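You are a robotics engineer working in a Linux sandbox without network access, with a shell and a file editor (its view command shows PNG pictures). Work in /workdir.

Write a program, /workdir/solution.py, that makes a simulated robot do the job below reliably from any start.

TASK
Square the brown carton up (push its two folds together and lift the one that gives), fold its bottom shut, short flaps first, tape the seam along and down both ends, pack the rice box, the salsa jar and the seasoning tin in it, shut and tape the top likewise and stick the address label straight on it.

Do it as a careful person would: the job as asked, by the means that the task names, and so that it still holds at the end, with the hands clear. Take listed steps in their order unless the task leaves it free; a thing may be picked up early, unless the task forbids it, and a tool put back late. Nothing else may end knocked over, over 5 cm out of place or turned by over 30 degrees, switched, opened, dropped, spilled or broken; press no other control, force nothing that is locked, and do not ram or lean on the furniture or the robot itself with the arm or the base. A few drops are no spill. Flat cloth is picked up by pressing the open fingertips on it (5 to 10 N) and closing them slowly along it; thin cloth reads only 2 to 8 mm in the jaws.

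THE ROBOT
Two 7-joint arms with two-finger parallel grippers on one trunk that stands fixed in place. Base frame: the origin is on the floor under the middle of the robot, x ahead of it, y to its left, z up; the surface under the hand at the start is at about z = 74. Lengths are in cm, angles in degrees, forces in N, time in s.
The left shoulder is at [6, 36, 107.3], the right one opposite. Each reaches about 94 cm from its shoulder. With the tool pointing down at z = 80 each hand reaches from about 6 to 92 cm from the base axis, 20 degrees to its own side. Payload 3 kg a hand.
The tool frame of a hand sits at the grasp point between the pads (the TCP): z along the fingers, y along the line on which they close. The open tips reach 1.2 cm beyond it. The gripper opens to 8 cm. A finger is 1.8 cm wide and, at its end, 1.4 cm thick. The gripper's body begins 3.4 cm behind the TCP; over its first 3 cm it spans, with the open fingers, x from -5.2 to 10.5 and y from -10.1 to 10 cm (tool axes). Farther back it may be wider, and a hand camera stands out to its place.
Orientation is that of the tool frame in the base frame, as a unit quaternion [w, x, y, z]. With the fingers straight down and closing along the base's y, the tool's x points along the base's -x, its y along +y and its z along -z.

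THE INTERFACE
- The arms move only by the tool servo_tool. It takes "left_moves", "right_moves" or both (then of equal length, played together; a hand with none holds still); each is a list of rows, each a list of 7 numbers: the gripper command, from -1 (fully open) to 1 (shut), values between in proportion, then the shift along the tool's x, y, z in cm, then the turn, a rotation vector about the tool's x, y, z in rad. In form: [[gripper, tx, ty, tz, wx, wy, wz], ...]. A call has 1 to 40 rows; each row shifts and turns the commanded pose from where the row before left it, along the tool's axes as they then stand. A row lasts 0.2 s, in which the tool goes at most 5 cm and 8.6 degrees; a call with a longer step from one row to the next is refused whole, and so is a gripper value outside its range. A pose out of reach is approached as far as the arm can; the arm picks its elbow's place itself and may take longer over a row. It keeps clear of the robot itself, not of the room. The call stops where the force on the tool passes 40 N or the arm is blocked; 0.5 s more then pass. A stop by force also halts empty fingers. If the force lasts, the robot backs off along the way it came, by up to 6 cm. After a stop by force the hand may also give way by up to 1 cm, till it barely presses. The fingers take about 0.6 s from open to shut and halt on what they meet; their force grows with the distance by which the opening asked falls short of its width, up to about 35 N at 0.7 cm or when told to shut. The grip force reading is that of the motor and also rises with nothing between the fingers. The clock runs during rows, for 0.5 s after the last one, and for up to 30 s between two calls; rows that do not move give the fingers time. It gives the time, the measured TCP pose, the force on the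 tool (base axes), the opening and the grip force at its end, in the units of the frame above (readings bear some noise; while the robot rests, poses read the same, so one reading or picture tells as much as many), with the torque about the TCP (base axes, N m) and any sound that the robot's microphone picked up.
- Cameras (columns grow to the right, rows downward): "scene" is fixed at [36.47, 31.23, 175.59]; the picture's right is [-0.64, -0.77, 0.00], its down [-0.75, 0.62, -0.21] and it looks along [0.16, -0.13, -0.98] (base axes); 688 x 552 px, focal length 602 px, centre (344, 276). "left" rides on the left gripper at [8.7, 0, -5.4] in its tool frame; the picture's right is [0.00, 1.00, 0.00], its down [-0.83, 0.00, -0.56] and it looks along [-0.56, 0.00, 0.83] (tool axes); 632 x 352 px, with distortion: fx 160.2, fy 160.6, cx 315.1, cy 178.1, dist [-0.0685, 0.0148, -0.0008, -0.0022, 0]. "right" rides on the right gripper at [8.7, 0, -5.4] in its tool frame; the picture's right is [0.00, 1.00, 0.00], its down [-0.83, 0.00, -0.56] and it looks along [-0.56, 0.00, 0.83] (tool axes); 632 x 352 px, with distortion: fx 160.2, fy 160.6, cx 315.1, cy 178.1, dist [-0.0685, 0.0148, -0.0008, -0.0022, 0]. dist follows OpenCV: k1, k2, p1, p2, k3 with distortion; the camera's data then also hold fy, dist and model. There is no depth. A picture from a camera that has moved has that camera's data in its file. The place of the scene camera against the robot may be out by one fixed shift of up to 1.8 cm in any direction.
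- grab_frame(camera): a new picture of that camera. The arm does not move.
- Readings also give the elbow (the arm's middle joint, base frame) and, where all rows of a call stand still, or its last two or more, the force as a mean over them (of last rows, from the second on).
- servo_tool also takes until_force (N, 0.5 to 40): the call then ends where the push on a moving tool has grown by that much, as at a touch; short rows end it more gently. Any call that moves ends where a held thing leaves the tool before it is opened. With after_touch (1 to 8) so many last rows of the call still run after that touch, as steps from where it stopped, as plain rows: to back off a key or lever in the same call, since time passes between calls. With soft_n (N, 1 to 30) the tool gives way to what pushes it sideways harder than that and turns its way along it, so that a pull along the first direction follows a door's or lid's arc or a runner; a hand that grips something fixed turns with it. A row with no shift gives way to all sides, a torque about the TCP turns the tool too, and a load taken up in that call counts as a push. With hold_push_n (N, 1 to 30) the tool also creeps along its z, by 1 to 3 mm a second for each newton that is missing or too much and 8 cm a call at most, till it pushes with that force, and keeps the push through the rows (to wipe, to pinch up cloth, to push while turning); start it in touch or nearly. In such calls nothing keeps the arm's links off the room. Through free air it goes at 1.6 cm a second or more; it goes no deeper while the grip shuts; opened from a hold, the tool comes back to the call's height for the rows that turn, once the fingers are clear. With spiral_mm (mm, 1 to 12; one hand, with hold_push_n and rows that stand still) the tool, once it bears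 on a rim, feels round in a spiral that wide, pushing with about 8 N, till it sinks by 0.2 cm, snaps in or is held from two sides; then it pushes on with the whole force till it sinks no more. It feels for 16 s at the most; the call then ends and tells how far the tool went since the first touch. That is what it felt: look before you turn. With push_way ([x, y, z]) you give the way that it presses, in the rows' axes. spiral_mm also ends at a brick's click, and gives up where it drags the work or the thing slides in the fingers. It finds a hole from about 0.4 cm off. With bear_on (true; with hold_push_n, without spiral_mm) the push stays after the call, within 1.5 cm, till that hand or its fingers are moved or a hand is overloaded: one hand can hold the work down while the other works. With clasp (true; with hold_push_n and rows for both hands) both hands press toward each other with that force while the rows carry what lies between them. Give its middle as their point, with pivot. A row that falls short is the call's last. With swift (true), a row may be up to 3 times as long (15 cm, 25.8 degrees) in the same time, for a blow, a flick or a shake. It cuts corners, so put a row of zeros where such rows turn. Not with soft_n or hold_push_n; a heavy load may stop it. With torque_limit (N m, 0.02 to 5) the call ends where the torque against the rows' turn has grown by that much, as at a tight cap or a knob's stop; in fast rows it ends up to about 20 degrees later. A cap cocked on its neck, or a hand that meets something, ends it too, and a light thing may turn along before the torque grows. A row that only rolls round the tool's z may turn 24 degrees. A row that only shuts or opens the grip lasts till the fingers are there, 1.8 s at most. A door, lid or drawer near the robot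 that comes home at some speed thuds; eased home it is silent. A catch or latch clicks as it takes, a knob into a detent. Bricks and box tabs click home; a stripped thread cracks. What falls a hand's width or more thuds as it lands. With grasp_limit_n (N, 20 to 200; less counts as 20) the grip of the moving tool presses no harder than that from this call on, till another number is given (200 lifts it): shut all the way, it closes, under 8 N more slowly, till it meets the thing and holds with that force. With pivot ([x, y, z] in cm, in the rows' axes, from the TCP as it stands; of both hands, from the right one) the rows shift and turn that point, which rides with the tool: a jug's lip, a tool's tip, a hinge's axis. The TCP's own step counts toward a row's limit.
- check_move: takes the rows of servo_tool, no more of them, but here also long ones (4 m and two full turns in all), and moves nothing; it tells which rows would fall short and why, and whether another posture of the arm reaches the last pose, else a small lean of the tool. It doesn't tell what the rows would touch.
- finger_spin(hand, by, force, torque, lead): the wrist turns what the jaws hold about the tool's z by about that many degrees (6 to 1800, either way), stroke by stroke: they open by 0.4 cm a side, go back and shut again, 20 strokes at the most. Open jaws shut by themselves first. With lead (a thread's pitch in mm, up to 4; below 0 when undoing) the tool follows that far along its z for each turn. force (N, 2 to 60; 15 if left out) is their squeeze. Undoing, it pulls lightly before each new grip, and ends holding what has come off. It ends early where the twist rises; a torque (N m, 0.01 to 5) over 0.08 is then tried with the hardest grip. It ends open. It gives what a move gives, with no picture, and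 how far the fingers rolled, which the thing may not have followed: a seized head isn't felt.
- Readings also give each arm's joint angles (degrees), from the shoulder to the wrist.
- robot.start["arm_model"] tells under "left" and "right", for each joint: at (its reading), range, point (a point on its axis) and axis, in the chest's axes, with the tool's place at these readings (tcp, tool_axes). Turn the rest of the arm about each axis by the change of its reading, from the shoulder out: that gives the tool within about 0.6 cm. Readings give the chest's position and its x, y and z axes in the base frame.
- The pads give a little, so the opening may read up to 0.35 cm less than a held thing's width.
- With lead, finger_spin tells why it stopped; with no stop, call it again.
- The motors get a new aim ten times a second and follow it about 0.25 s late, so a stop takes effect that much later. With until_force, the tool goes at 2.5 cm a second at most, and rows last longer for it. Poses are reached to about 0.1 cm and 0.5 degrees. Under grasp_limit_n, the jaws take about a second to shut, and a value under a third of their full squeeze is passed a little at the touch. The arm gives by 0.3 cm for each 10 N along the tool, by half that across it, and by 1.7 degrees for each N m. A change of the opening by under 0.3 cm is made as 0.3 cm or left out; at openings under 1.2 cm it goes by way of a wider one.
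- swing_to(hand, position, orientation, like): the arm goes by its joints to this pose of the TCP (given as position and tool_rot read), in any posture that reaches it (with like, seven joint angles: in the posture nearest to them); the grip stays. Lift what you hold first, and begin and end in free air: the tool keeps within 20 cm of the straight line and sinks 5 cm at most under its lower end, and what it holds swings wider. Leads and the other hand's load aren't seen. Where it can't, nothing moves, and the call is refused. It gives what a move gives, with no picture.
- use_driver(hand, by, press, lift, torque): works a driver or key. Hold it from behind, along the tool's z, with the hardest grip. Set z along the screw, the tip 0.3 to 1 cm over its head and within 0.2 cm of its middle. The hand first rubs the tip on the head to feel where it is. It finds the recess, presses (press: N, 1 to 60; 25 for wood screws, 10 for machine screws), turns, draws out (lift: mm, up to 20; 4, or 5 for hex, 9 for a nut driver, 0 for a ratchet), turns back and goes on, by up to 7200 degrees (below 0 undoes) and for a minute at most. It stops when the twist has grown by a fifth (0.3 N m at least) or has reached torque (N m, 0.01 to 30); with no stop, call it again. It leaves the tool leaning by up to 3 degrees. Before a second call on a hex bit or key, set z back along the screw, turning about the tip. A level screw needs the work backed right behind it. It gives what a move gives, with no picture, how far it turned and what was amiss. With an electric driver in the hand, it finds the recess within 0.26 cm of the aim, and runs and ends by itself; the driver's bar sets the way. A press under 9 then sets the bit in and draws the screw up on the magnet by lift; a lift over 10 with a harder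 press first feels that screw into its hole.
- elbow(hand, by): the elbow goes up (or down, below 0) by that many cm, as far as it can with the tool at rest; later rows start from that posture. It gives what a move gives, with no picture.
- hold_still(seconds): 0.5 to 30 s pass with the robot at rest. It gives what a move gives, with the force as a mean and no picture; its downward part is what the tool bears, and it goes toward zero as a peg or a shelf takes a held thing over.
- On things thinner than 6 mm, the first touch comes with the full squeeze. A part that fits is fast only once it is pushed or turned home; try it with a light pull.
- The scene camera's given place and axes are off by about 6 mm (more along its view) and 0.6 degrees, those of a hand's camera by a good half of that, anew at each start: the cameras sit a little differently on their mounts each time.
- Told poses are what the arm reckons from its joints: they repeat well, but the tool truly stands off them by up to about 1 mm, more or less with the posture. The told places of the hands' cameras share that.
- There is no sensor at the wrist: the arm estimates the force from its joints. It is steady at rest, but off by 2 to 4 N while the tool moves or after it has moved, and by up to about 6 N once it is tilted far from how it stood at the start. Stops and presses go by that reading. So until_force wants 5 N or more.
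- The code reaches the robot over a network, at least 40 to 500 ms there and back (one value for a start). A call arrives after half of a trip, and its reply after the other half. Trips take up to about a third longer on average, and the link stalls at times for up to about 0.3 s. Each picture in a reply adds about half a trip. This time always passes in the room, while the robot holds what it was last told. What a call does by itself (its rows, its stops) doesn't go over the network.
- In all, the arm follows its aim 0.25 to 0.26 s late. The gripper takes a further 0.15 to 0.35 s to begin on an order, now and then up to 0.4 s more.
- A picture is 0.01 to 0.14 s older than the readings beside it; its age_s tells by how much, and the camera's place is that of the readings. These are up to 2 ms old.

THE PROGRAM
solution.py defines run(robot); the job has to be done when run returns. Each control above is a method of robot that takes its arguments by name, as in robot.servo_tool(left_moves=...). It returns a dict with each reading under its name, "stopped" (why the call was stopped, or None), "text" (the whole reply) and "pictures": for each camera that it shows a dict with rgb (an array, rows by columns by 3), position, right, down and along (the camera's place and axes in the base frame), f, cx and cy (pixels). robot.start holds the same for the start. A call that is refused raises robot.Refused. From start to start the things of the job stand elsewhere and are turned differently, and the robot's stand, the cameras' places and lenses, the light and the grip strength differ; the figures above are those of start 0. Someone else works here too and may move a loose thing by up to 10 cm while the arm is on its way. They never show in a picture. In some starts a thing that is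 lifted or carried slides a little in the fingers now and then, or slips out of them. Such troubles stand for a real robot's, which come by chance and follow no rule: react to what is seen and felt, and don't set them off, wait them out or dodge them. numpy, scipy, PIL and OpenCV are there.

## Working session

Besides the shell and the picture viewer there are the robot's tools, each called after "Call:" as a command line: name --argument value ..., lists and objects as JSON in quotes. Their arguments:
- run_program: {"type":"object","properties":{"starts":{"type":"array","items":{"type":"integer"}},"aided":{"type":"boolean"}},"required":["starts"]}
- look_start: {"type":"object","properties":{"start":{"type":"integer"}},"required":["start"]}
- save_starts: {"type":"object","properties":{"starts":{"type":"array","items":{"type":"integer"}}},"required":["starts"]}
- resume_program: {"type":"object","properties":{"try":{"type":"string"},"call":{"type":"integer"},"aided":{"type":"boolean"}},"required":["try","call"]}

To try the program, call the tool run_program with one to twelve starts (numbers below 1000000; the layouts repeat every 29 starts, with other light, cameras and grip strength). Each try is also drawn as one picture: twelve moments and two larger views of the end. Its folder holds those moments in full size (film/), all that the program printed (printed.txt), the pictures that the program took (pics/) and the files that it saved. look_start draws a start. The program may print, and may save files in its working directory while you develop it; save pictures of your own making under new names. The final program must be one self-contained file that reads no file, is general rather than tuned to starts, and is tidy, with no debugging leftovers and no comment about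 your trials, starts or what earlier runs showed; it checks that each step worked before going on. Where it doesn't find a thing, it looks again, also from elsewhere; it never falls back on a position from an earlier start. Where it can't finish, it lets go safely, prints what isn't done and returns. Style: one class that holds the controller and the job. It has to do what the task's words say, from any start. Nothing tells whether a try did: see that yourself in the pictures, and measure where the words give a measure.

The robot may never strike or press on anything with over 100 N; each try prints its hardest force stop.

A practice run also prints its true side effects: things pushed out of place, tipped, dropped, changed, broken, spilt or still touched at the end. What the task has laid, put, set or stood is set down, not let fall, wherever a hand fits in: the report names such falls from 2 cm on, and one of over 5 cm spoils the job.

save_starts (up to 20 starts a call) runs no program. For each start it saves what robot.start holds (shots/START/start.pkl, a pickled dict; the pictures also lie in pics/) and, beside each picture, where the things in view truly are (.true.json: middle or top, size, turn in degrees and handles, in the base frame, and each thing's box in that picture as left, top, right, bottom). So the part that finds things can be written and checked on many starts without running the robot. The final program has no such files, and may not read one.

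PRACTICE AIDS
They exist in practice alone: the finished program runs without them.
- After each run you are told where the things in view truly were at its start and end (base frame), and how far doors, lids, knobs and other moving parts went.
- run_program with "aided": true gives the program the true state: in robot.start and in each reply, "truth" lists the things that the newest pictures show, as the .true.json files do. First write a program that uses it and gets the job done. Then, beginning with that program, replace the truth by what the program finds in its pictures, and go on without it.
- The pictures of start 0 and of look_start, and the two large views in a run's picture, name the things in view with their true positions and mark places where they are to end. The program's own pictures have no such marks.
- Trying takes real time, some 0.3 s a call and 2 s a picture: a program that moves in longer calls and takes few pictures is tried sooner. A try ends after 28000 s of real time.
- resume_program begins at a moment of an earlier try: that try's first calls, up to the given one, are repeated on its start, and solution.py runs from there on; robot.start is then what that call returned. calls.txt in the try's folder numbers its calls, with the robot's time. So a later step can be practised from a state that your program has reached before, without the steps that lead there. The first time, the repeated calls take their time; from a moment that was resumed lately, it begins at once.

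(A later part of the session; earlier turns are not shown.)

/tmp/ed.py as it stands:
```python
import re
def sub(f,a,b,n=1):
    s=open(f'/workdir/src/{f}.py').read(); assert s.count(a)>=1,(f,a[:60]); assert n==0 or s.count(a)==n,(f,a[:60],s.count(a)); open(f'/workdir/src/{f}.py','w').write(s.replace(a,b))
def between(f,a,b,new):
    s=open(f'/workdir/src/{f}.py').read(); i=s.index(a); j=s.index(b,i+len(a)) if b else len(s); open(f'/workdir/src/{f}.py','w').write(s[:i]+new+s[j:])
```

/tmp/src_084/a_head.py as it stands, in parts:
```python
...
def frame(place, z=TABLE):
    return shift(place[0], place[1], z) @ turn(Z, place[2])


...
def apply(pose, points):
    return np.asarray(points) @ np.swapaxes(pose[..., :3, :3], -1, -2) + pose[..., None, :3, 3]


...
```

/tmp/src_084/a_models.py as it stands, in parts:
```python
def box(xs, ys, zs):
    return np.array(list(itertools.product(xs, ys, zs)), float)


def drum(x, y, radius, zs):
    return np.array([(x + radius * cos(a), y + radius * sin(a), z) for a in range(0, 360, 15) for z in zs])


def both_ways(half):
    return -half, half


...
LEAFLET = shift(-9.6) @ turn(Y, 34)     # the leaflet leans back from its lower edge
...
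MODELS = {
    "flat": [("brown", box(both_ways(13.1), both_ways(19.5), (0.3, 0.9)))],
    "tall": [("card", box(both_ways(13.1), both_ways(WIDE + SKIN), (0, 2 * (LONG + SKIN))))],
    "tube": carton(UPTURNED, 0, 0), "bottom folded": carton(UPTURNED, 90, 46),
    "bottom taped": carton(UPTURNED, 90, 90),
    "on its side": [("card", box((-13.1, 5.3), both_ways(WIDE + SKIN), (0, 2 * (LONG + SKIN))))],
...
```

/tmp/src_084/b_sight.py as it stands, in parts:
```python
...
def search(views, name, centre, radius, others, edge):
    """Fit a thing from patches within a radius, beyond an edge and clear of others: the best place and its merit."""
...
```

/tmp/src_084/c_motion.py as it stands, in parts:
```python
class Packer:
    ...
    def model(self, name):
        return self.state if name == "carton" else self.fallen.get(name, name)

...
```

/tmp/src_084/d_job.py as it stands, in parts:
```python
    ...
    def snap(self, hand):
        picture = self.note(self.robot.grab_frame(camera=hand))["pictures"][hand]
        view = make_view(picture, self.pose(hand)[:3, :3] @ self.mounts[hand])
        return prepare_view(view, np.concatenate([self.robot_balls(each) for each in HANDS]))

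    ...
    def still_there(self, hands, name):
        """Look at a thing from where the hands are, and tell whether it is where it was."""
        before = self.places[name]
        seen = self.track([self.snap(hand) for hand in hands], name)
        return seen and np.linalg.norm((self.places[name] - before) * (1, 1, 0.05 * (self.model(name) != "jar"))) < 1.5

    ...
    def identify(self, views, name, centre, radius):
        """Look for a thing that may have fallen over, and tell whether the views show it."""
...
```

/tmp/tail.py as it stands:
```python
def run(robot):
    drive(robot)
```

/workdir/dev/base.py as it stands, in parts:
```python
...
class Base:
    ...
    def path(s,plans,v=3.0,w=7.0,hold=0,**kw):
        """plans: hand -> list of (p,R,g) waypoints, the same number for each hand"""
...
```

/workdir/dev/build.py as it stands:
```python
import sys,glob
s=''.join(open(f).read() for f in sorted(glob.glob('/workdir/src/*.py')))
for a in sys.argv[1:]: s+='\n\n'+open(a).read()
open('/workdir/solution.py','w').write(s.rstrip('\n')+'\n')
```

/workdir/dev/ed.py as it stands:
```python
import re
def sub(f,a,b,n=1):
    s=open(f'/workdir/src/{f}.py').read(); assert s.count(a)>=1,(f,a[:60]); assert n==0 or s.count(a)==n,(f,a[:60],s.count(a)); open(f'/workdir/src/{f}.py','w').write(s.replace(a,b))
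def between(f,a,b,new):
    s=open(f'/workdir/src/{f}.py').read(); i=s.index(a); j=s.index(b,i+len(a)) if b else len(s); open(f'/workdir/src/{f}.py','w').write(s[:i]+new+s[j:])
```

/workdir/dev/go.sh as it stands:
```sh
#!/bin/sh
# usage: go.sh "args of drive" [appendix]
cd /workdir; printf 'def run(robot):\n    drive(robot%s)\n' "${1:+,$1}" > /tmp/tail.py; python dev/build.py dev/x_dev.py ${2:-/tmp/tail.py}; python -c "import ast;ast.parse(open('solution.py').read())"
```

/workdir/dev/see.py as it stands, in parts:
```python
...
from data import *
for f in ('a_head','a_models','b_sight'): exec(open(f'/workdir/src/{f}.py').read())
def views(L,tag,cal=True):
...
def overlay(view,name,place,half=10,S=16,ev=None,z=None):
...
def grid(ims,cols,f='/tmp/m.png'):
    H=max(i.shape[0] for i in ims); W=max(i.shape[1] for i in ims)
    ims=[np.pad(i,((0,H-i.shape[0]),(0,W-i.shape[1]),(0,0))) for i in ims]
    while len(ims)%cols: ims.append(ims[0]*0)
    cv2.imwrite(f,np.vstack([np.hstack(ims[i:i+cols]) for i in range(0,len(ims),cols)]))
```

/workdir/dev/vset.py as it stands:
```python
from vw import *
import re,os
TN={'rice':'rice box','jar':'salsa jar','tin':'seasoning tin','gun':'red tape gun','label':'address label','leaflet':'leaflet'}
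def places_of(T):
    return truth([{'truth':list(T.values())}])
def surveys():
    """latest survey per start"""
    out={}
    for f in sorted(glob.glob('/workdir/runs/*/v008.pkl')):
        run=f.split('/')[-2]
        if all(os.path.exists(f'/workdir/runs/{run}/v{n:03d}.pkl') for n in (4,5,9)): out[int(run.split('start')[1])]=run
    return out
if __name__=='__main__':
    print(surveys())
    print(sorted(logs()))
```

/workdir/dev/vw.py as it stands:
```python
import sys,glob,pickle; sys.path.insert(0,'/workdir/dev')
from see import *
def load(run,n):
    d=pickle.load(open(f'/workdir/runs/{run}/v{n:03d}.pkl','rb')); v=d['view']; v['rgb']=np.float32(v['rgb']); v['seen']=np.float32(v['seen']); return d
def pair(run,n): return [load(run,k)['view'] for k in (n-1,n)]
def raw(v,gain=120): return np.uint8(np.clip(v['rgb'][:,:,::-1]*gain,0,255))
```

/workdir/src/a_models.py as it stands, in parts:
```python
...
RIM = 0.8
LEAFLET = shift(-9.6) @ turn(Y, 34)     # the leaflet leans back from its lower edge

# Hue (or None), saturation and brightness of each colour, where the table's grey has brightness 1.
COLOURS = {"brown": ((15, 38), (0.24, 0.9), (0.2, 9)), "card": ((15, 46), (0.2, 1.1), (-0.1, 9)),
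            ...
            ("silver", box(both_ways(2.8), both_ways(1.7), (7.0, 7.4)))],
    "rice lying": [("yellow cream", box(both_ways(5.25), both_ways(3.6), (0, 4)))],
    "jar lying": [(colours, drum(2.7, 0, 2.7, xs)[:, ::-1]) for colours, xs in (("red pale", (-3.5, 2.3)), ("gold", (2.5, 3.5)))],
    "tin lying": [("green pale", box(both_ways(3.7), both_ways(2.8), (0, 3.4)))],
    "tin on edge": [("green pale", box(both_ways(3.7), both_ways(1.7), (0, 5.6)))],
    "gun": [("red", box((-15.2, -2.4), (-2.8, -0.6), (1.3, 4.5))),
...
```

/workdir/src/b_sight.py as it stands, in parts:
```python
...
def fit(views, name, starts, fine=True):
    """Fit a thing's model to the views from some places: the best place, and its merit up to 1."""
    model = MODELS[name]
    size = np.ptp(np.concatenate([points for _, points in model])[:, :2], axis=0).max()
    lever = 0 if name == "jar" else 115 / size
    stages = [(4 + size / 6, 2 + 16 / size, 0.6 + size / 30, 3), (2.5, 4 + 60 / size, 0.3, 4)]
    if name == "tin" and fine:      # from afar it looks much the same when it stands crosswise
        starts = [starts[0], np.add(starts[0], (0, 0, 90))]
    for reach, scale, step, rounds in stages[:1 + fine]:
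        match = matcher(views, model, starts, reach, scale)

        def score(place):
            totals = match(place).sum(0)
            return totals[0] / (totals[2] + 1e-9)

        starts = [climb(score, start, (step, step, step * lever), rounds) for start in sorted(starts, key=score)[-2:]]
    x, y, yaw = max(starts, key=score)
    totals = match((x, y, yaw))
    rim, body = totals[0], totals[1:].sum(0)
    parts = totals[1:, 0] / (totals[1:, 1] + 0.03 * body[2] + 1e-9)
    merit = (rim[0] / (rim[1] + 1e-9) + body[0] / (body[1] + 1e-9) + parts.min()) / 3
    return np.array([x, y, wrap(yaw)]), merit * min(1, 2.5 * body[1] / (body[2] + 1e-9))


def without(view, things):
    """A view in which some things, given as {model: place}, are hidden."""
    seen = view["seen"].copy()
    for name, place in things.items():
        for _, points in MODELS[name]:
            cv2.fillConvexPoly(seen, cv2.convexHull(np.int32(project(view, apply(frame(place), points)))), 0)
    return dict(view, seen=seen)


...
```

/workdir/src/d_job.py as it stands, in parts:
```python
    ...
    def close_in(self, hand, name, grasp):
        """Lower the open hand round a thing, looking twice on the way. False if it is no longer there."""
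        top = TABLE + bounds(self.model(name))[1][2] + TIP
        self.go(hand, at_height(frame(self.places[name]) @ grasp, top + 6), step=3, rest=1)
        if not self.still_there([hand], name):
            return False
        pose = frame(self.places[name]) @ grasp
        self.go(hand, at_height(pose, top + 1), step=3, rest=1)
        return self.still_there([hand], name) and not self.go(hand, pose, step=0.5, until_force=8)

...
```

```bash
cd /workdir; cat > /tmp/e.py <<'E'
from ed import *
sub('b_sight','''    merit = (rim[0] / (rim[1] + 1e-9) + body[0] / (body[1] + 1e-9) + parts.min()) / 3
''','''    merit = (rim[0] / (rim[1] + 1e-9) + body[0] / (body[1] + 1e-9) + parts.min()) / 3
    merit = min(merit, 2 * parts.max() - 0.3)       # a patch that is merely pale is nothing
''')
sub('a_models','''    "jar lying": [(colours, drum(2.7, 0, 2.7, xs)[:, ::-1]) for colours, xs in (("red pale", (-3.5, 2.3)), ("gold", (2.5, 3.5)))],
''','''    "jar lying": [(colours, drum(2.7, 0, 2.7, xs)[:, ::-1]) for colours, xs in (
        ("red white cream pale", (-3.5, 2.3)), ("gold pale", (2.5, 3.5)))],
''')
E
dev/py /tmp/e.py; cat > /tmp/a.py <<'E'
import sys; sys.path.insert(0,'/workdir/dev')
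from vset import *
for run,n,name,truth_ in (('083_start30',279,'jar',(44.1,40.3,90)),('082_start30',273,'jar',None),('083_start30',305,'tin',(35.8,47.2,-10)),('082_start30',295,'tin',(37.7,63.7,122))):
    d=load(run,n); V=pair(run,n); P={(d['state'] if k=='carton' else k):p for k,p in d['places'].items() if k!=name}
    for m in MODELS:
        if m.startswith(name): print(run,m,truth_,search(V,m,d['places']['carton'],62,P,np.array((-1,0,25.))))
E
dev/py /tmp/a.py
```

```text
083_start30 jar (44.1, 40.3, 90) (array([28.31, 50.39,  0.  ]), np.float64(0.4165586798427771))
083_start30 jar lying (44.1, 40.3, 90) (array([ 114.69,   21.12, -101.65]), np.float64(0.6565469984791844))
082_start30 jar None (array([28.5 , 50.55,  0.  ]), np.float64(0.4212596908716959))
082_start30 jar lying None (array([ 113.28,   20.88, -102.27]), np.float64(0.6548341407677124))
083_start30 tin (35.8, 47.2, -10) (array([36.02, 44.43, -9.41]), np.float64(0.38060804106203244))
083_start30 tin lying (35.8, 47.2, -10) (array([36.52, 47.6 , 97.09]), np.float64(0.35421538150123194))
083_start30 tin on edge (35.8, 47.2, -10) (array([ 35.71,  50.18, 131.24]), np.float64(0.3700059416433445))
082_start30 tin (37.7, 63.7, 122) (array([  37.71,   62.17, -167.71]), np.float64(0.05868888033091061))
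082_start30 tin lying (37.7, 63.7, 122) (array([37.89, 64.4 , 93.42]), np.float64(0.7081439500224979))
082_start30 tin on edge (37.7, 63.7, 122) (array([ 38.09,  63.36, 109.76]), np.float64(0.7667373595205912))
```

```bash
cd /workdir; cat > /tmp/a.py <<'E'
import sys; sys.path.insert(0,'/workdir/dev')
from vset import *
ims=[]
for n in (278,279):
    d=load('083_start30',n); v=d['view']
    ims+= [overlay(v,'jar',(28.3,50.4,0),S=12)]
    v=load('083_start30',n+26)['view']
    ims+= [overlay(v,'tin lying',(35.8,47.2,80),S=12),overlay(v,'tin lying',(35.8,47.2,80),S=12,ev='green pale')]
    v=load('082_start30',n+16)['view']
    ims+= [overlay(v,'tin on edge',(37.7,63.7,122),S=12),overlay(v,'tin on edge',(37.7,63.7,122),S=12,ev='green pale')]
grid(ims,5)
E
dev/py /tmp/a.py
```

```text
(no output)
```

View /tmp/m.png

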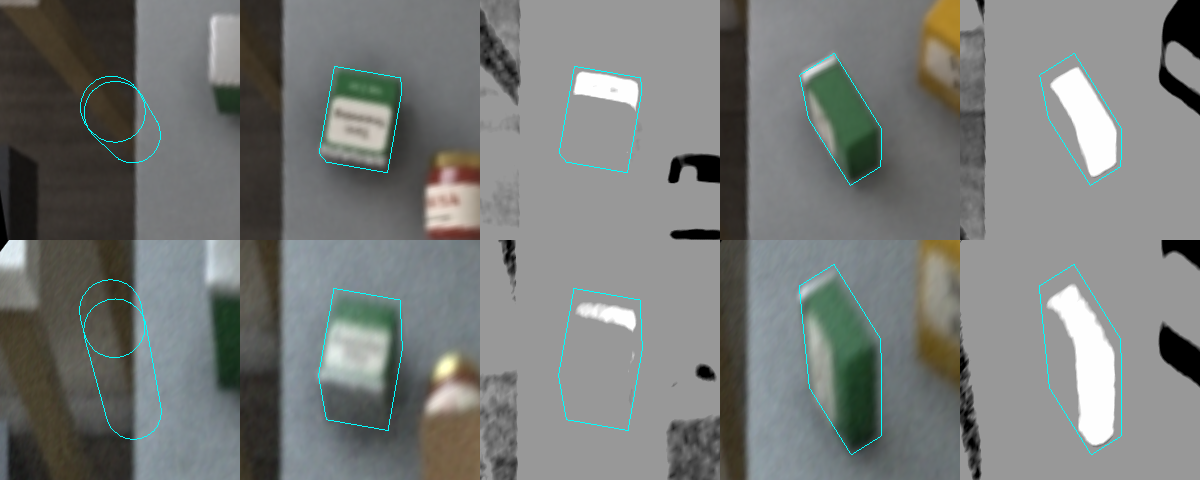

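```bash
cd /workdir; cat > /tmp/e.py <<'E'
from ed import *
sub('a_models','''        ("red white cream pale", (-3.5, 2.3)), ("gold pale", (2.5, 3.5)))],
    "tin lying": [("green pale", box(both_ways(3.7), both_ways(2.8), (0, 3.4)))],
    "tin on edge": [("green pale", box(both_ways(3.7), both_ways(1.7), (0, 5.6)))],
''','''        ("red white cream pale", (-3.5, 2.3)), ("gold pale", (2.5, 3.5)))],
    "tin lying": [("green white pale", box(both_ways(3.7), both_ways(2.8), (0, 3.4)))],
    "tin on edge": [("green white pale", box(both_ways(3.7), both_ways(1.7), (0, 5.6)))],
''')
sub('a_models','''"rice lying": [("yellow cream", box''','''"rice lying": [("yellow cream white", box''')
sub('b_sight','''        for _, points in MODELS[name]:
            cv2.fillConvexPoly(seen''','''        for points in [SHEET] if name == "leaflet" else [points for _, points in MODELS[name]]:
            cv2.fillConvexPoly(seen''')
sub('a_models','''# Hue (or None)''','''SHEET = apply(LEAFLET, box((0,), both_ways(21), (0, 30)))

# Hue (or None)''')
sub('a_models','''lower edge

SHEET''','''lower edge
SHEET''')
E
dev/py /tmp/e.py; cat > /tmp/a.py <<'E'
import sys; sys.path.insert(0,'/workdir/dev')
from vset import *
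edge=pickle.load(open('/workdir/runs/079_start30/state9.pkl','rb'))['table'][0]; print(edge)
for run,n,name,truth_ in (('083_start30',279,'jar',(44.1,40.3,90)),('082_start30',273,'jar',None),('083_start30',305,'tin',(35.8,47.2,80)),('082_start30',295,'tin',(37.7,63.7,122)),('082_start30',252,'rice','upright'),('082_start30',252,'tin','upright'),('082_start30',252,'jar','upright')):
    d=load(run,n); V=pair(run,n); P={(d['state'] if k=='carton' else k):p for k,p in d['places'].items() if k!=name}
    for m in MODELS:
        if m.startswith(name): p,mm=search(V,m,d['places']['carton'],62,P,edge); print(run,m,truth_,p,round(float(mm),2))
E
dev/py /tmp/a.py
```

```text
[-1.    0.   28.18]
083_start30 jar (44.1, 40.3, 90) [43.96 44.32  0.  ] 0.11
083_start30 jar lying (44.1, 40.3, 90) [43.57 40.56 85.08] 0.53
082_start30 jar None [33.85 68.85  0.  ] 0.08
082_start30 jar lying None [  36.04   71.68 -174.4 ] 0.09
083_start30 tin (35.8, 47.2, 80) [36.02 44.43 -9.41] 0.38
083_start30 tin lying (35.8, 47.2, 80) [36.15 47.33 89.87] 0.72
083_start30 tin on edge (35.8, 47.2, 80) [35.62 47.97 57.25] 0.69
082_start30 tin (37.7, 63.7, 122) [  37.71   62.17 -167.71] 0.06
082_start30 tin lying (37.7, 63.7, 122) [37.82 64.45 94.59] 0.72
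082_start30 tin on edge (37.7, 63.7, 122) [ 37.81  63.84 112.46] 0.79
082_start30 rice upright [ 49.9   67.71 144.1 ] 0.4
082_start30 rice lying upright [ 50.27  70.23 171.36] 0.32
082_start30 tin upright [ 38.18  55.19 -91.15] 0.7
082_start30 tin lying upright [37.77 56.33 91.3 ] 0.58
082_start30 tin on edge upright [37.89 55.97 94.59] 0.71
082_start30 jar upright [29.6   1.54  0.  ] 0.44
082_start30 jar lying upright [ 30.94  -1.44 122.89] 0.49
```

```bash
cd /workdir; cat > /tmp/e.py <<'E'
from ed import *
sub('b_sight','''    merit = min(merit, 2 * parts.max() - 0.3)       # a patch that is merely pale is nothing
''','''    if "pale" in model[0][0]:       # a patch that is merely pale is nothing
        merit = min(merit, 2 * parts.max() - 0.3)
''')
sub('d_job','''        if not self.still_there([hand], name):
            return False
        pose = frame(self.places[name]) @ grasp
''','''        model = self.model(name)
        if name in self.fallen and not self.identify([self.snap(hand)], name, self.places[name], 12):
            return False
        if self.model(name) != model or not self.still_there([hand], name):
            return False
        pose = frame(self.places[name]) @ grasp
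''')
E
dev/py /tmp/e.py; cat /tmp/t_plan.out | cut -c1-200
```

```text
0 [46 16  0] [46 16 0] (1 0 0 0) | [52 16 6] (1,) (0 0 0 0 2 0 0) 16s | [52 16 6] (2,) (0 0 0 0 1 0 0 1) 7s | [54 16 6] (3,) (0 0 0 1 1 0 0 1) 8s | rice l | jar r | tin l
1 [50 20 80] [48 24 6] (0, 0, 0) (2 3 1 1 0 0) 28s | l | ->[ 50 62 131] | rice l | [54 16 6] (1,) (0 0 0 0 2 0 0) 4s | [54 16 6] (2,) (0 0 0 0 1 0 0 1) 5s | [54 16 6] (3,) (0 0 0 1 1 0 0 1) 7s | rice 
2 [68 11 10] [68 11 10] (7 1 0 0) | [60 14 0] (1,) (2 0 0 0 1 0 0) 3s | [60 14 0] (2,) (1 0 0 0 1 0 1 0) 4s | [60 14 0] (3,) (1 0 0 0 1 0 1 0) 4s | rice l | jar r | tin l
3 [72 16  0] [72 16 0] (7 0 0 1) | [62 14 0] (1,) (6 0 0 0 1 0 1) | [62 14 0] (2,) (4 0 0 1 1 0 0 0) 3s | [62 14 0] (3,) (4 0 0 0 1 0 0 0) 4s | rice l | jar r | tin l
4 [57 12 80] [60 8 0] (0, 0, 0) (3 3 1 3 0 0) 31s | r | ->[ 42 -36 -104] | jar r | [58 12 0] (1,) (0 0 0 0 2 0 0) 8s | [54 12 12] (2,) (1 1 0 0 1 0 0 1) 8s | [52 14 12] (3,) (1 0 1 1 1 0 0 1) 7s | ric
5 [56 11  0] [56 11 0] (1 3 0 0) | l | ->[ 48 48 177] | rice l | [54 16 6] (1,) (0 0 0 0 2 0 0) 9s | [54 16 6] (2,) (0 0 0 0 1 0 0 1) 4s | [54 16 6] (3,) (0 0 0 1 1 0 0 1) 5s | rice l | jar r | tin l1
6 [61 16 79] [56 14 12] (0, 0, 0.5) (2 1 0 1 0 0) 17s | [56 14 6] (1,) (0 0 0 0 1 0 0) 9s | [58 10 6] (2,) (1 0 0 1 0 0 1 0) 5s | [58 10 6] (3,) (1 0 0 0 0 0 1 0) 5s | rice l | jar r | tin l
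7 [66 11  0] [66 11 0] (1 0 0 0) | [60 14 0] (1,) (2 0 0 0 1 0 0) 3s | [60 14 0] (2,) (1 0 0 0 1 0 1 1) 4s | [60 14 0] (3,) (1 0 0 1 1 0 1 1) 4s | rice l | jar r | tin l
```

```bash
cd /workdir; cat > /tmp/e.py <<'E'
from ed import *
sub('d_job','''        model = self.model(name)
        if name in self.fallen and not self.identify([self.snap(hand)], name, self.places[name], 12):
            return False
        if self.model(name) != model or not self.still_there([hand], name):
            return False
''','''        if not self.still_there([hand], name):
            return False
''')
E
dev/py /tmp/e.py; tail -32 solution.py; ls -t /tmp/*.py | head
```

```text
        try: trouble=s.attempt(step,check)
        except Exception as e: s.log(traceback.format_exc()[-900:]); trouble=repr(e)
        if trouble: save(s,99); print('FAILED',i,name,trouble[:150]); break
        if i==0: s.log(s.places,s.table.round(2).tolist())
    else: save(s,i+1); print('all done')
    if s.issues: print(*s.issues[:8],sep=' | ')
    s.log('END real',round(time.time()-t0)); return s
def attach(robot,folder,step,calls):
    s,_=start(robot,(folder,step)); s.robot.n=calls; s.out=sys.stdout
    s.aim={h:s.pose(h) for h in HANDS}; s.opening={h:round(s.width(h)*2)/2 for h in HANDS}; return s
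def status(s,tag='',file=None):
    o=[]
    for h in HANDS:
        o.append(f"{h[0]} {s.pose(h)[:3,3]} F{s.force(h)} q{s.joints(h).round(0)}")
    a,b=s.robot_balls('left')[4:,None],s.robot_balls('right')[None,4:]
    g=np.linalg.norm(a[...,:3]-b[...,:3],axis=-1)-a[...,3]-b[...,3]
    print(tag,re.sub(' +',' ',' | '.join(o)).replace('. ',' '),f'gap {g.min():.1f}',np.unravel_index(g.argmin(),g.shape)[0]+4,np.unravel_index(g.argmin(),g.shape)[1]+4,file=file)
def shot(s,cam,name,key='address'):
    from PIL import Image
    r=s.note(s.robot.grab_frame(camera=cam)); Image.fromarray(r['pictures'][cam]['rgb']).save(name+'.png')
    P=np.linalg.inv(frame(s.places['carton']))
    print(name,*[(apply(P,[x['centre']])[0].round(1).tolist(),round(wrap(x.get('yaw',0)-s.places['carton'][2],90),1),x.get('tilt'),x.get('foot_top_z')) for x in r.get('truth') or [] if key in x['name']])


def topple(s):
    for name,at,push in (('rice',(52,66),1),('jar',(44,40),0),('tin',(36,58),1)):
        h=s.pick(name,['left']).hand
        p=shift(*at,TABLE+(11.5 if push else 11))@(turn(X,-75)@pointing(-Z,X) if push else turn(X,-68)@pointing(-Z,-Y))
        s.enter({h:[p]},[]); s.go(h,p,rest=2)
        s.grip(8,h); s.held=None; s.load[h]=(); s.go(h,s.aim[h]@shift(z=-4)); s.find(name)
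def run(robot):
    drive(robot,('079_start30',9),12,topple)
/tmp/e.py
/tmp/a.py
/tmp/tail.py
/tmp/x.py
/tmp/t.py
/tmp/d.py
/tmp/ed1.py
/tmp/e1.py
/tmp/t1.py
/tmp/e6.py
```

```bash
cd /workdir; tail -9 solution.py > dev/x_topple.py; dev/go.sh ""
```

```text
(no output)
```

Call:
run_program --starts '[29,32,38,41,43,44,45,46,47,48,49,50]' --aided true

```text
start 29: the program ran to its end; ended at 1301 s after 773 calls; force stops 0; side effects: none; picture: runs/084_start29/film.png
truly, at the start (base frame, cm): brown carton middle [46.5, 24.0, 74.2], turned -90.0 degrees; rice box middle [39.5, 56.7, 77.6], turned 18.0 degrees; brown carton inside top [42.0, 24.0, 82.3], turned -90.0 degrees; salsa jar middle [36.0, -9.8, 77.5], turned -90.0 degrees; seasoning tin middle [43.1, 47.5, 77.7], turned 86.0 degrees; address label middle [57.0, 53.0, 81.5], turned -90.0 degrees; label feeder middle [59.6, 53.0, 77.7], turned -90.0 degrees; brown carton back wall middle [46.5, 8.0, 75.1], turned to 178.0 degrees (shut 90.0, open 0.0); brown carton back top flap middle [55.6, 8.0, 75.1], turned to 0.0 degrees (shut 90.0, open 0.0); brown carton back bottom flap middle [37.4, 8.0, 75.1], turned to 0.0 degrees (shut 90.0, open 0.0); brown carton front top flap middle [55.6, 24.0, 74.2], turned to 0.0 degrees (shut 90.0, open 0.0); brown carton left wall middle [46.5, 27.5, 74.8], turned to 2.0 degrees (shut 90.0, open 0.0); brown carton front bottom flap middle [37.4, 24.0, 74.2], turned to 0.0 degrees (shut 90.0, open 0.0); brown carton left top flap middle [55.2, 27.5, 74.8], turned to 0.0 degrees (shut 90.0, open 0.0); brown carton left bottom flap middle [37.8, 27.5, 74.8], turned to 0.0 degrees (shut 90.0, open 0.0); red tape gun middle [50.4, -18.1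, 76.9], turned 10.0 degrees
truly, at the end (base frame, cm): brown carton middle [50.0, 21.7, 79.2], turned 12.0 degrees; address label middle [50.8, 17.6, 84.5], turned -78.0 degrees; brown carton front top flap middle [50.8, 17.7, 84.3], turned to 90.0 degrees (shut 90.0, open 0.0); brown carton back top flap middle [52.5, 9.7, 84.3], turned to 89.6 degrees (shut 90.0, open 0.0); brown carton left top flap middle [44.2, 12.1, 83.9], turned to 89.7 degrees (shut 90.0, open 0.0); brown carton back wall middle [53.4, 5.7, 79.2], turned to 90.1 degrees (shut 90.0, open 0.0); brown carton right top flap middle [59.1, 15.3, 83.9], turned to 89.7 degrees (shut 90.0, open 0.0); red tape gun middle [50.4, -18.0, 76.9], turned 12.0 degrees; brown carton left wall middle [40.3, 11.2, 79.2], turned to 89.9 degrees (shut 90.0, open 0.0); label feeder middle [59.6, 53.0, 77.7], turned -90.0 degrees
truly, parts that move: brown carton back wall turns from 90 (shut) to 0 (open) degrees: 178 at the start, 45 to 178 on the way, 90.1 at the end; brown carton back top flap turns from 90 (shut) to 0 (open) degrees: 0 at the start, -41.7 to 90 on the way, 89.6 at the end; brown carton back bottom flap turns from 90 (shut) to 0 (open) degrees: 0 at the start, 0 to 90.3 on the way, 90 at the end; brown carton front top flap turns from 90 (shut) to 0 (open) degrees: 0 at the start, -42 to 90 on the way, 90 at the end; brown carton left wall turns from 90 (shut) to 0 (open) degrees: 2 at the start, 2 to 135 on the way, 89.9 at the end; brown carton front bottom flap turns from 90 (shut) to 0 (open) degrees: 0 at the start, 0 to 90.3 on the way, 90 at the end; brown carton left top flap turns from 90 (shut) to 0 (open) degrees: 0 at the start, -82.8 to 93.7 on the way, 89.7 at the end; brown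 carton left bottom flap turns from 90 (shut) to 0 (open) degrees: 0 at the start, 0 to 161.3 on the way, 89.7 at the end
all done
4@94:it is out of reach | 4@115:notdone | 4@145:it is out of reach | 4@166:notdone | 4@197:it is out of reach | 4@217:notdone | 4@243:it is out of reach | 4@262:notdone

start 32: the program ran to its end; ended at 1050 s after 525 calls; force stops 0; side effects: none; picture: runs/084_start32/film.png
truly, at the start (base frame, cm): rice box middle [68.6, 59.7, 77.6], turned 41.0 degrees; brown carton inside top [67.0, 24.0, 82.3], turned -90.0 degrees; salsa jar middle [61.0, -9.8, 77.5], turned -90.0 degrees; seasoning tin middle [59.7, 42.1, 77.7], turned -154.0 degrees; address label middle [82.0, 53.0, 81.5], turned -90.0 degrees; brown carton back bottom flap middle [62.4, 8.0, 75.1], turned to 0.0 degrees (shut 90.0, open 0.0); brown carton back wall middle [71.5, 8.0, 75.1], turned to 178.0 degrees (shut 90.0, open 0.0); brown carton back top flap middle [80.6, 8.0, 75.1], turned to 0.0 degrees (shut 90.0, open 0.0); red tape gun middle [75.4, -18.1, 76.9], turned 10.0 degrees; brown carton front bottom flap middle [62.4, 24.0, 74.2], turned to 0.0 degrees (shut 90.0, open 0.0); brown carton left bottom flap middle [62.8, 27.5, 74.8], turned to 0.0 degrees (shut 90.0, open 0.0); brown carton left wall middle [71.5, 27.5, 74.8], turned to 2.0 degrees (shut 90.0, open 0.0); brown carton front top flap middle [80.6, 24.0, 74.2], turned to 0.0 degrees (shut 90.0, open 0.0)
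truly, at the end (base frame, cm): brown carton middle [62.5, 19.6, 79.2], turned 5.0 degrees; address label middle [63.1, 15.4, 84.5], turned -84.0 degrees; brown carton front top flap middle [62.9, 15.6, 84.3], turned to 90.1 degrees (shut 90.0, open 0.0); brown carton left top flap middle [56.0, 11.0, 83.9], turned to 89.8 degrees (shut 90.0, open 0.0); brown carton back top flap middle [64.2, 7.5, 84.3], turned to 89.8 degrees (shut 90.0, open 0.0); brown carton back wall middle [64.6, 3.4, 79.2], turned to 92.3 degrees (shut 90.0, open 0.0); brown carton left wall middle [51.9, 10.4, 79.2], turned to 87.7 degrees (shut 90.0, open 0.0); red tape gun middle [75.7, -18.0, 76.9], turned 11.0 degrees
truly, parts that move: brown carton back bottom flap turns from 90 (shut) to 0 (open) degrees: 0 at the start, 0 to 90.3 on the way, 90 at the end; brown carton back wall turns from 90 (shut) to 0 (open) degrees: 178 at the start, 45 to 178 on the way, 92.3 at the end; brown carton back top flap turns from 90 (shut) to 0 (open) degrees: 0 at the start, -40.8 to 90.3 on the way, 89.8 at the end; brown carton front bottom flap turns from 90 (shut) to 0 (open) degrees: 0 at the start, 0 to 90.3 on the way, 90 at the end; brown carton left bottom flap turns from 90 (shut) to 0 (open) degrees: 0 at the start, 0 to 161.9 on the way, 89.7 at the end; brown carton left wall turns from 90 (shut) to 0 (open) degrees: 2 at the start, 2 to 135 on the way, 87.7 at the end; brown carton front top flap turns from 90 (shut) to 0 (open) degrees: 0 at the start, -42.4 to 90.3 on the way, 90.1 at the end; brown carton left top flap turns from 90 (shut) to 0 (open) degrees: 0 at the start, -82.4 to 92.2 on the way, 89.8 at the end
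all done
6@166:check the left hand fell short | 6@166:the left hand fell short | 13@329:stopped in row 4 (right hand): the held thing left the tool; | 13@340:notdone

start 38: the program ran to its end; ended at 1357 s after 685 calls; force stops 0; side effects: none; picture: runs/084_start38/film.png
truly, at the start (base frame, cm): brown carton middle [46.9, 19.6, 74.2], turned -96.0 degrees; rice box middle [46.5, 50.6, 77.6], turned -14.0 degrees; brown carton inside top [42.5, 20.1, 82.3], turned -96.0 degrees; salsa jar middle [36.3, -13.8, 77.5], turned -67.0 degrees; seasoning tin middle [50.5, 38.5, 77.7], turned 91.0 degrees; address label middle [63.8, 37.6, 81.5], turned -102.0 degrees; brown carton back top flap middle [54.2, 2.8, 75.1], turned to 0.0 degrees (shut 90.0, open 0.0); leaflet middle [87.0, 6.8, 87.3], turned -93.0 degrees; red tape gun middle [58.0, -19.3, 76.9], turned 15.0 degrees; brown carton back wall middle [45.2, 3.8, 75.1], turned to 178.0 degrees (shut 90.0, open 0.0); brown carton front top flap middle [56.0, 18.7, 74.2], turned to 0.0 degrees (shut 90.0, open 0.0); brown carton left top flap middle [56.0, 22.2, 74.8], turned to 0.0 degrees (shut 90.0, open 0.0); brown carton left bottom flap middle [38.6, 24.1, 74.8], turned to 0.0 degrees (shut 90.0, open 0.0); brown carton back bottom flap middle [36.1, 4.7, 75.1], turned to 0.0 degrees (shut 90.0, open 0.0); brown carton left wall middle [47.3, 23.1, 74.8], turned to 2.0 degrees (shut 90.0, open 0.0); brown carton front bottom flap middle [37.8, 20.6, 74.2], turned to 0.0 degrees (shut 90.0, open 0.0)
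truly, at the end (base frame, cm): brown carton middle [50.2, 21.2, 79.2], turned 13.0 degrees; address label middle [51.4, 17.3, 84.5], turned -78.0 degrees; brown carton front top flap middle [51.1, 17.3, 84.3], turned to 90.0 degrees (shut 90.0, open 0.0); brown carton back top flap middle [52.6, 9.2, 84.3], turned to 89.5 degrees (shut 90.0, open 0.0); brown carton left top flap middle [44.5, 11.5, 83.9], turned to 89.7 degrees (shut 90.0, open 0.0); brown carton back wall middle [53.5, 5.2, 79.2], turned to 89.1 degrees (shut 90.0, open 0.0); brown carton right top flap middle [59.3, 14.9, 83.9], turned to 89.7 degrees (shut 90.0, open 0.0); red tape gun middle [58.2, -19.1, 76.9], turned 16.0 degrees; brown carton left wall middle [40.5, 10.7, 79.2], turned to 90.9 degrees (shut 90.0, open 0.0); label feeder middle [66.4, 37.1, 77.7], turned -102.0 degrees; brown carton right wall middle [63.3, 15.7, 79.2], turned to 90.9 degrees (shut 90.0, open 0.0); brown carton front bottom flap middle [51.1, 17.3, 74.2], turned to 90.0 degrees (shut 90.0, open 0.0)
truly, parts that move: brown carton back top flap turns from 90 (shut) to 0 (open) degrees: 0 at the start, -42.1 to 90 on the way, 89.5 at the end; brown carton back wall turns from 90 (shut) to 0 (open) degrees: 178 at the start, 45 to 178 on the way, 89.1 at the end; brown carton front top flap turns from 90 (shut) to 0 (open) degrees: 0 at the start, -43 to 90 on the way, 90 at the end; brown carton left top flap turns from 90 (shut) to 0 (open) degrees: 0 at the start, -83.1 to 92.7 on the way, 89.7 at the end; brown carton left bottom flap turns from 90 (shut) to 0 (open) degrees: 0 at the start, 0 to 161.7 on the way, 89.7 at the end; brown carton back bottom flap turns from 90 (shut) to 0 (open) degrees: 0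 at the start, 0 to 90.3 on the way, 90 at the end; brown carton left wall turns from 90 (shut) to 0 (open) degrees: 2 at the start, 2 to 135 on the way, 90.9 at the end; brown carton front bottom flap turns from 90 (shut) to 0 (open) degrees: 0 at the start, 0 to 90.3 on the way, 90 at the end
all done
4@118:it is out of reach | 4@138:notdone | 4@170:stopped in row 4 (right hand): the held thing left the tool; | 4@182:notdone | 4@210:it is out of reach | 4@230:notdone

start 41: the program ran to its end; ended at 987 s after 541 calls; force stops 1, the hardest at 40 N; side effects: seasoning tin was let fall 3 cm into its place; picture: runs/084_start41/film.png
truly, at the start (base frame, cm): brown carton middle [56.2, 22.8, 74.2], turned 6.0 degrees; rice box middle [62.1, 49.7, 77.6], turned -79.0 degrees; brown carton inside top [56.7, 18.3, 82.3], turned 6.0 degrees; salsa jar middle [44.8, -1.5, 77.5], turned -58.0 degrees; seasoning tin middle [46.1, 49.0, 77.7], turned 99.0 degrees; address label middle [75.8, 44.9, 81.5], turned -81.0 degrees; red tape gun middle [68.3, -14.5, 76.9], turned 6.0 degrees; brown carton front bottom flap middle [57.1, 13.7, 74.2], turned to 0.0 degrees (shut 90.0, open 0.0); brown carton left bottom flap middle [53.6, 13.7, 74.8], turned to 0.0 degrees (shut 90.0, open 0.0); brown carton back bottom flap middle [73.0, 15.4, 75.1], turned to 0.0 degrees (shut 90.0, open 0.0); brown carton left wall middle [52.7, 22.4, 74.8], turned to 2.0 degrees (shut 90.0, open 0.0); brown carton back wall middle [72.1, 24.5, 75.1], turned to 178.0 degrees (shut 90.0, open 0.0); brown carton left top flap middle [51.8, 31.1, 74.8], turned to 0.0 degrees (shut 90.0, open 0.0); brown carton front top flap middle [55.2, 31.9, 74.2], turned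 to 0.0 degrees (shut 90.0, open 0.0); leaflet middle [98.1, 7.5, 87.3], turned -90.0 degrees; brown carton back top flap middle [71.1, 33.5, 75.1], turned to 0.0 degrees (shut 90.0, open 0.0)
truly, at the end (base frame, cm): brown carton middle [50.0, 26.0, 79.2], turned 10.0 degrees; address label middle [51.3, 21.8, 84.5], turned -80.0 degrees; brown carton front top flap middle [50.7, 22.0, 84.3], turned to 90.0 degrees (shut 90.0, open 0.0); brown carton back top flap middle [52.6, 14.0, 84.3], turned to 89.7 degrees (shut 90.0, open 0.0); brown carton left top flap middle [44.1, 16.8, 83.9], turned to 89.7 degrees (shut 90.0, open 0.0); brown carton back wall middle [53.3, 10.0, 79.2], turned to 92.1 degrees (shut 90.0, open 0.0); brown carton right top flap middle [59.2, 19.1, 83.9], turned to 89.7 degrees (shut 90.0, open 0.0); brown carton left wall middle [40.1, 16.0, 79.2], turned to 87.9 degrees (shut 90.0, open 0.0); brown carton right wall middle [63.2, 20.0, 79.2], turned to 87.9 degrees (shut 90.0, open 0.0); red tape gun middle [68.4, -14.5, 76.9], turned 7.0 degrees
truly, parts that move: brown carton front bottom flap turns from 90 (shut) to 0 (open) degrees: 0 at the start, 0 to 90.3 on the way, 90 at the end; brown carton left bottom flap turns from 90 (shut) to 0 (open) degrees: 0 at the start, 0 to 160 on the way, 89.7 at the end; brown carton back bottom flap turns from 90 (shut) to 0 (open) degrees: 0 at the start, 0 to 90.3 on the way, 90 at the end; brown carton left wall turns from 90 (shut) to 0 (open) degrees: 2 at the start, 2 to 135 on the way, 87.9 at the end; brown carton back wall turns from 90 (shut) to 0 (open) degrees: 178 at the start, 45 to 178 on the way, 92.1 at the end; brown carton left top flap turns from 90 (shut) to 0 (open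) degrees: 0 at the start, -82 to 92.1 on the way, 89.7 at the end; brown carton front top flap turns from 90 (shut) to 0 (open) degrees: 0 at the start, -42.7 to 90 on the way, 90 at the end; brown carton back top flap turns from 90 (shut) to 0 (open) degrees: 0 at the start, -42 to 90 on the way, 89.7 at the end
all done
11@305:stopped in row 5 (left hand): the held thing left the tool;  | 11@316:notdone

start 43: the program ran to its end; ended at 973 s after 541 calls; force stops 0; side effects: none; picture: runs/084_start43/film.png
truly, at the start (base frame, cm): brown carton middle [45.4, 18.1, 74.2], turned -96.0 degrees; rice box middle [54.0, 36.1, 77.6], turned -1.0 degrees; brown carton inside top [41.0, 18.5, 82.3], turned -96.0 degrees; salsa jar middle [31.2, -13.9, 77.5], turned -68.0 degrees; seasoning tin middle [41.7, 38.9, 77.7], turned 170.0 degrees; address label middle [51.0, 50.1, 81.5], turned -72.0 degrees; label feeder middle [53.5, 50.9, 77.7], turned -72.0 degrees; brown carton back wall middle [43.8, 2.2, 75.1], turned to 178.0 degrees (shut 90.0, open 0.0); brown carton back top flap middle [52.9, 1.3, 75.1], turned to 0.0 degrees (shut 90.0, open 0.0); brown carton front top flap middle [54.5, 17.2, 74.2], turned to 0.0 degrees (shut 90.0, open 0.0); brown carton back bottom flap middle [34.7, 3.1, 75.1], turned to 0.0 degrees (shut 90.0, open 0.0); brown carton left wall middle [45.8, 21.6, 74.8], turned to 2.0 degrees (shut 90.0, open 0.0); brown carton left top flap middle [54.5, 20.7, 74.8], turned to 0.0 degrees (shut 90.0, open 0.0); leaflet middle [73.9, 15.0, 87.3], turned -91.0 degrees; brown carton front bottom flap middle [36.3, 19.0, 74.2], turned to 0.0 degrees (shut 90.0, open 0.0); brown carton left bottom flap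 middle [37.1, 22.5, 74.8], turned to 0.0 degrees (shut 90.0, open 0.0)
truly, at the end (base frame, cm): brown carton middle [44.6, 25.2, 79.2], turned 22.0 degrees; address label middle [46.8, 21.1, 84.5], turned -69.0 degrees; brown carton front top flap middle [46.1, 21.4, 84.3], turned to 90.1 degrees (shut 90.0, open 0.0); brown carton back top flap middle [49.8, 14.0, 84.3], turned to 89.9 degrees (shut 90.0, open 0.0); brown carton left top flap middle [40.8, 14.9, 83.9], turned to 89.8 degrees (shut 90.0, open 0.0); brown carton right top flap middle [55.0, 20.5, 83.9], turned to 89.8 degrees (shut 90.0, open 0.0); brown carton back wall middle [51.3, 10.3, 79.2], turned to 92.3 degrees (shut 90.0, open 0.0); brown carton left wall middle [37.1, 13.2, 79.2], turned to 87.7 degrees (shut 90.0, open 0.0); label feeder middle [53.5, 51.0, 77.7], turned -72.0 degrees; red tape gun middle [53.3, -25.1, 76.9], turned -13.0 degrees; leaflet middle [74.2, 15.1, 87.3], turned -91.0 degrees
truly, parts that move: brown carton back wall turns from 90 (shut) to 0 (open) degrees: 178 at the start, 45 to 178 on the way, 92.3 at the end; brown carton back top flap turns from 90 (shut) to 0 (open) degrees: 0 at the start, -42.5 to 90.3 on the way, 89.9 at the end; brown carton front top flap turns from 90 (shut) to 0 (open) degrees: 0 at the start, -42.5 to 90.3 on the way, 90.1 at the end; brown carton back bottom flap turns from 90 (shut) to 0 (open) degrees: 0 at the start, 0 to 90.3 on the way, 90 at the end; brown carton left wall turns from 90 (shut) to 0 (open) degrees: 2 at the start, 2 to 135 on the way, 87.7 at the end; brown carton left top flap turns from 90 (shut) to 0 (open) degrees: 0 at the start, -84.2 to 92.9 on the way, 89.8 at the end; brown carton front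 bottom flap turns from 90 (shut) to 0 (open) degrees: 0 at the start, 0 to 90.3 on the way, 90 at the end; brown carton left bottom flap turns from 90 (shut) to 0 (open) degrees: 0 at the start, 0 to 163.2 on the way, 89.7 at the end
all done

start 44: the program ran to its end; ended at 931 s after 506 calls; force stops 0; side effects: parcel rice on the floor; parcel rice was dropped, not set down; picture: runs/084_start44/film.png
truly, at the start (base frame, cm): rice box middle [83.7, 5.6, 77.6], turned -152.0 degrees; brown carton inside top [61.9, -20.1, 82.3], turned -116.0 degrees; salsa jar middle [34.0, -43.3, 77.5], turned -112.0 degrees; seasoning tin middle [84.8, -29.3, 77.7], turned -70.0 degrees; address label middle [89.6, -13.5, 81.5], turned -98.0 degrees; red tape gun middle [39.0, -63.6, 76.9], turned -12.0 degrees; brown carton back bottom flap middle [50.7, -32.4, 75.1], turned to 0.0 degrees (shut 90.0, open 0.0); brown carton back wall middle [58.9, -36.4, 75.1], turned to 178.0 degrees (shut 90.0, open 0.0); brown carton back top flap middle [67.1, -40.5, 75.1], turned to 0.0 degrees (shut 90.0, open 0.0); brown carton left bottom flap middle [59.6, -15.1, 74.8], turned to 0.0 degrees (shut 90.0, open 0.0); brown carton front bottom flap middle [57.7, -18.1, 74.2], turned to 0.0 degrees (shut 90.0, open 0.0)
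truly, at the end (base frame, cm): brown carton middle [55.8, -8.0, 79.2], turned 12.0 degrees; rice box middle [52.0, -12.8, 3.6], turned -36.0 degrees; brown carton inside top [57.5, -16.0, 74.8], turned 12.0 degrees; salsa jar middle [34.0, -43.3, 77.5], turned -112.0 degrees; seasoning tin middle [64.1, -62.2, 77.7], turned -136.0 degrees; address label middle [89.6, -13.5, 81.5], turned -98.0 degrees; brown carton back top flap middle [59.4, -25.3, 88.2], turned to -19.0 degrees (shut 90.0, open 0.0); brown carton front top flap middle [55.5, -6.7, 88.2], turned to -18.8 degrees (shut 90.0, open 0.0); brown carton left top flap middle [43.4, -19.0, 86.9], turned to -41.9 degrees (shut 90.0, open 0.0); brown carton back wall middle [59.2, -24.0, 79.2], turned to 90.1 degrees (shut 90.0, open 0.0); brown carton left wall middle [46.0, -18.4, 79.2], turned to 89.9 degrees (shut 90.0, open 0.0); brown carton right top flap middle [71.4, -13.1, 87.1], turned to -39.5 degrees (shut 90.0, open 0.0); brown carton back bottom flap middle [58.3, -20.0, 74.2], turned to 90.0 degrees (shut 90.0, open 0.0); brown carton left bottom flap middle [50.0, -17.6, 74.6], turned to 89.9 degrees (shut 90.0, open 0.0); brown carton right wall middle [68.9, -13.6, 79.2], turned to 89.9 degrees (shut 90.0, open 0.0); brown carton front bottom flap middle [56.6, -12.0, 74.2], turned to 90.2 degrees (shut 90.0, open 0.0)
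truly, parts that move: brown carton back bottom flap turns from 90 (shut) to 0 (open) degrees: 0 at the start, 0 to 90.3 on the way, 90 at the end; brown carton back wall turns from 90 (shut) to 0 (open) degrees: 178 at the start, 45 to 178 on the way, 90.1 at the end; brown carton back top flap turns from 90 (shut) to 0 (open) degrees: 0 at the start, -42.7 to 13.8 on the way, -19 at the end; brown carton left bottom flap turns from 90 (shut) to 0 (open) degrees: 0 at the start, 0 to 163.1 on the way, 89.9 at the end; brown carton front bottom flap turns from 90 (shut) to 0 (open) degrees: 0 at the start, 0 to 90.3 on the way, 90.2 at the end; brown carton left wall turns from 90 (shut) to 0 (open) degrees: 2 at the start, 2 to 135 on the way, 89.9 at the end; brown carton left top flap turns from 90 (shut) to 0 (open) degrees: 0 at the start, -83.3 to 0.1 on the way, -41.9 at the end; brown carton front top flap turns from 90 (shut) to 0 (open) degrees: 0 at the start, -42.3 to 13.2 on the way, -18.8 at the end
FAILED 9 pack the rice the rice is lost
9@355:the rice is lost | 9@363:notdone | 9@379:the rice is lost | 9@388:notdone | 9@404:the rice is lost | 9@413:notdone | 9@429:the rice is lost | 9@437:notdone

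start 45: the program ran to its end; ended at 1047 s after 526 calls; force stops 0; side effects: none; picture: runs/084_start45/film.png
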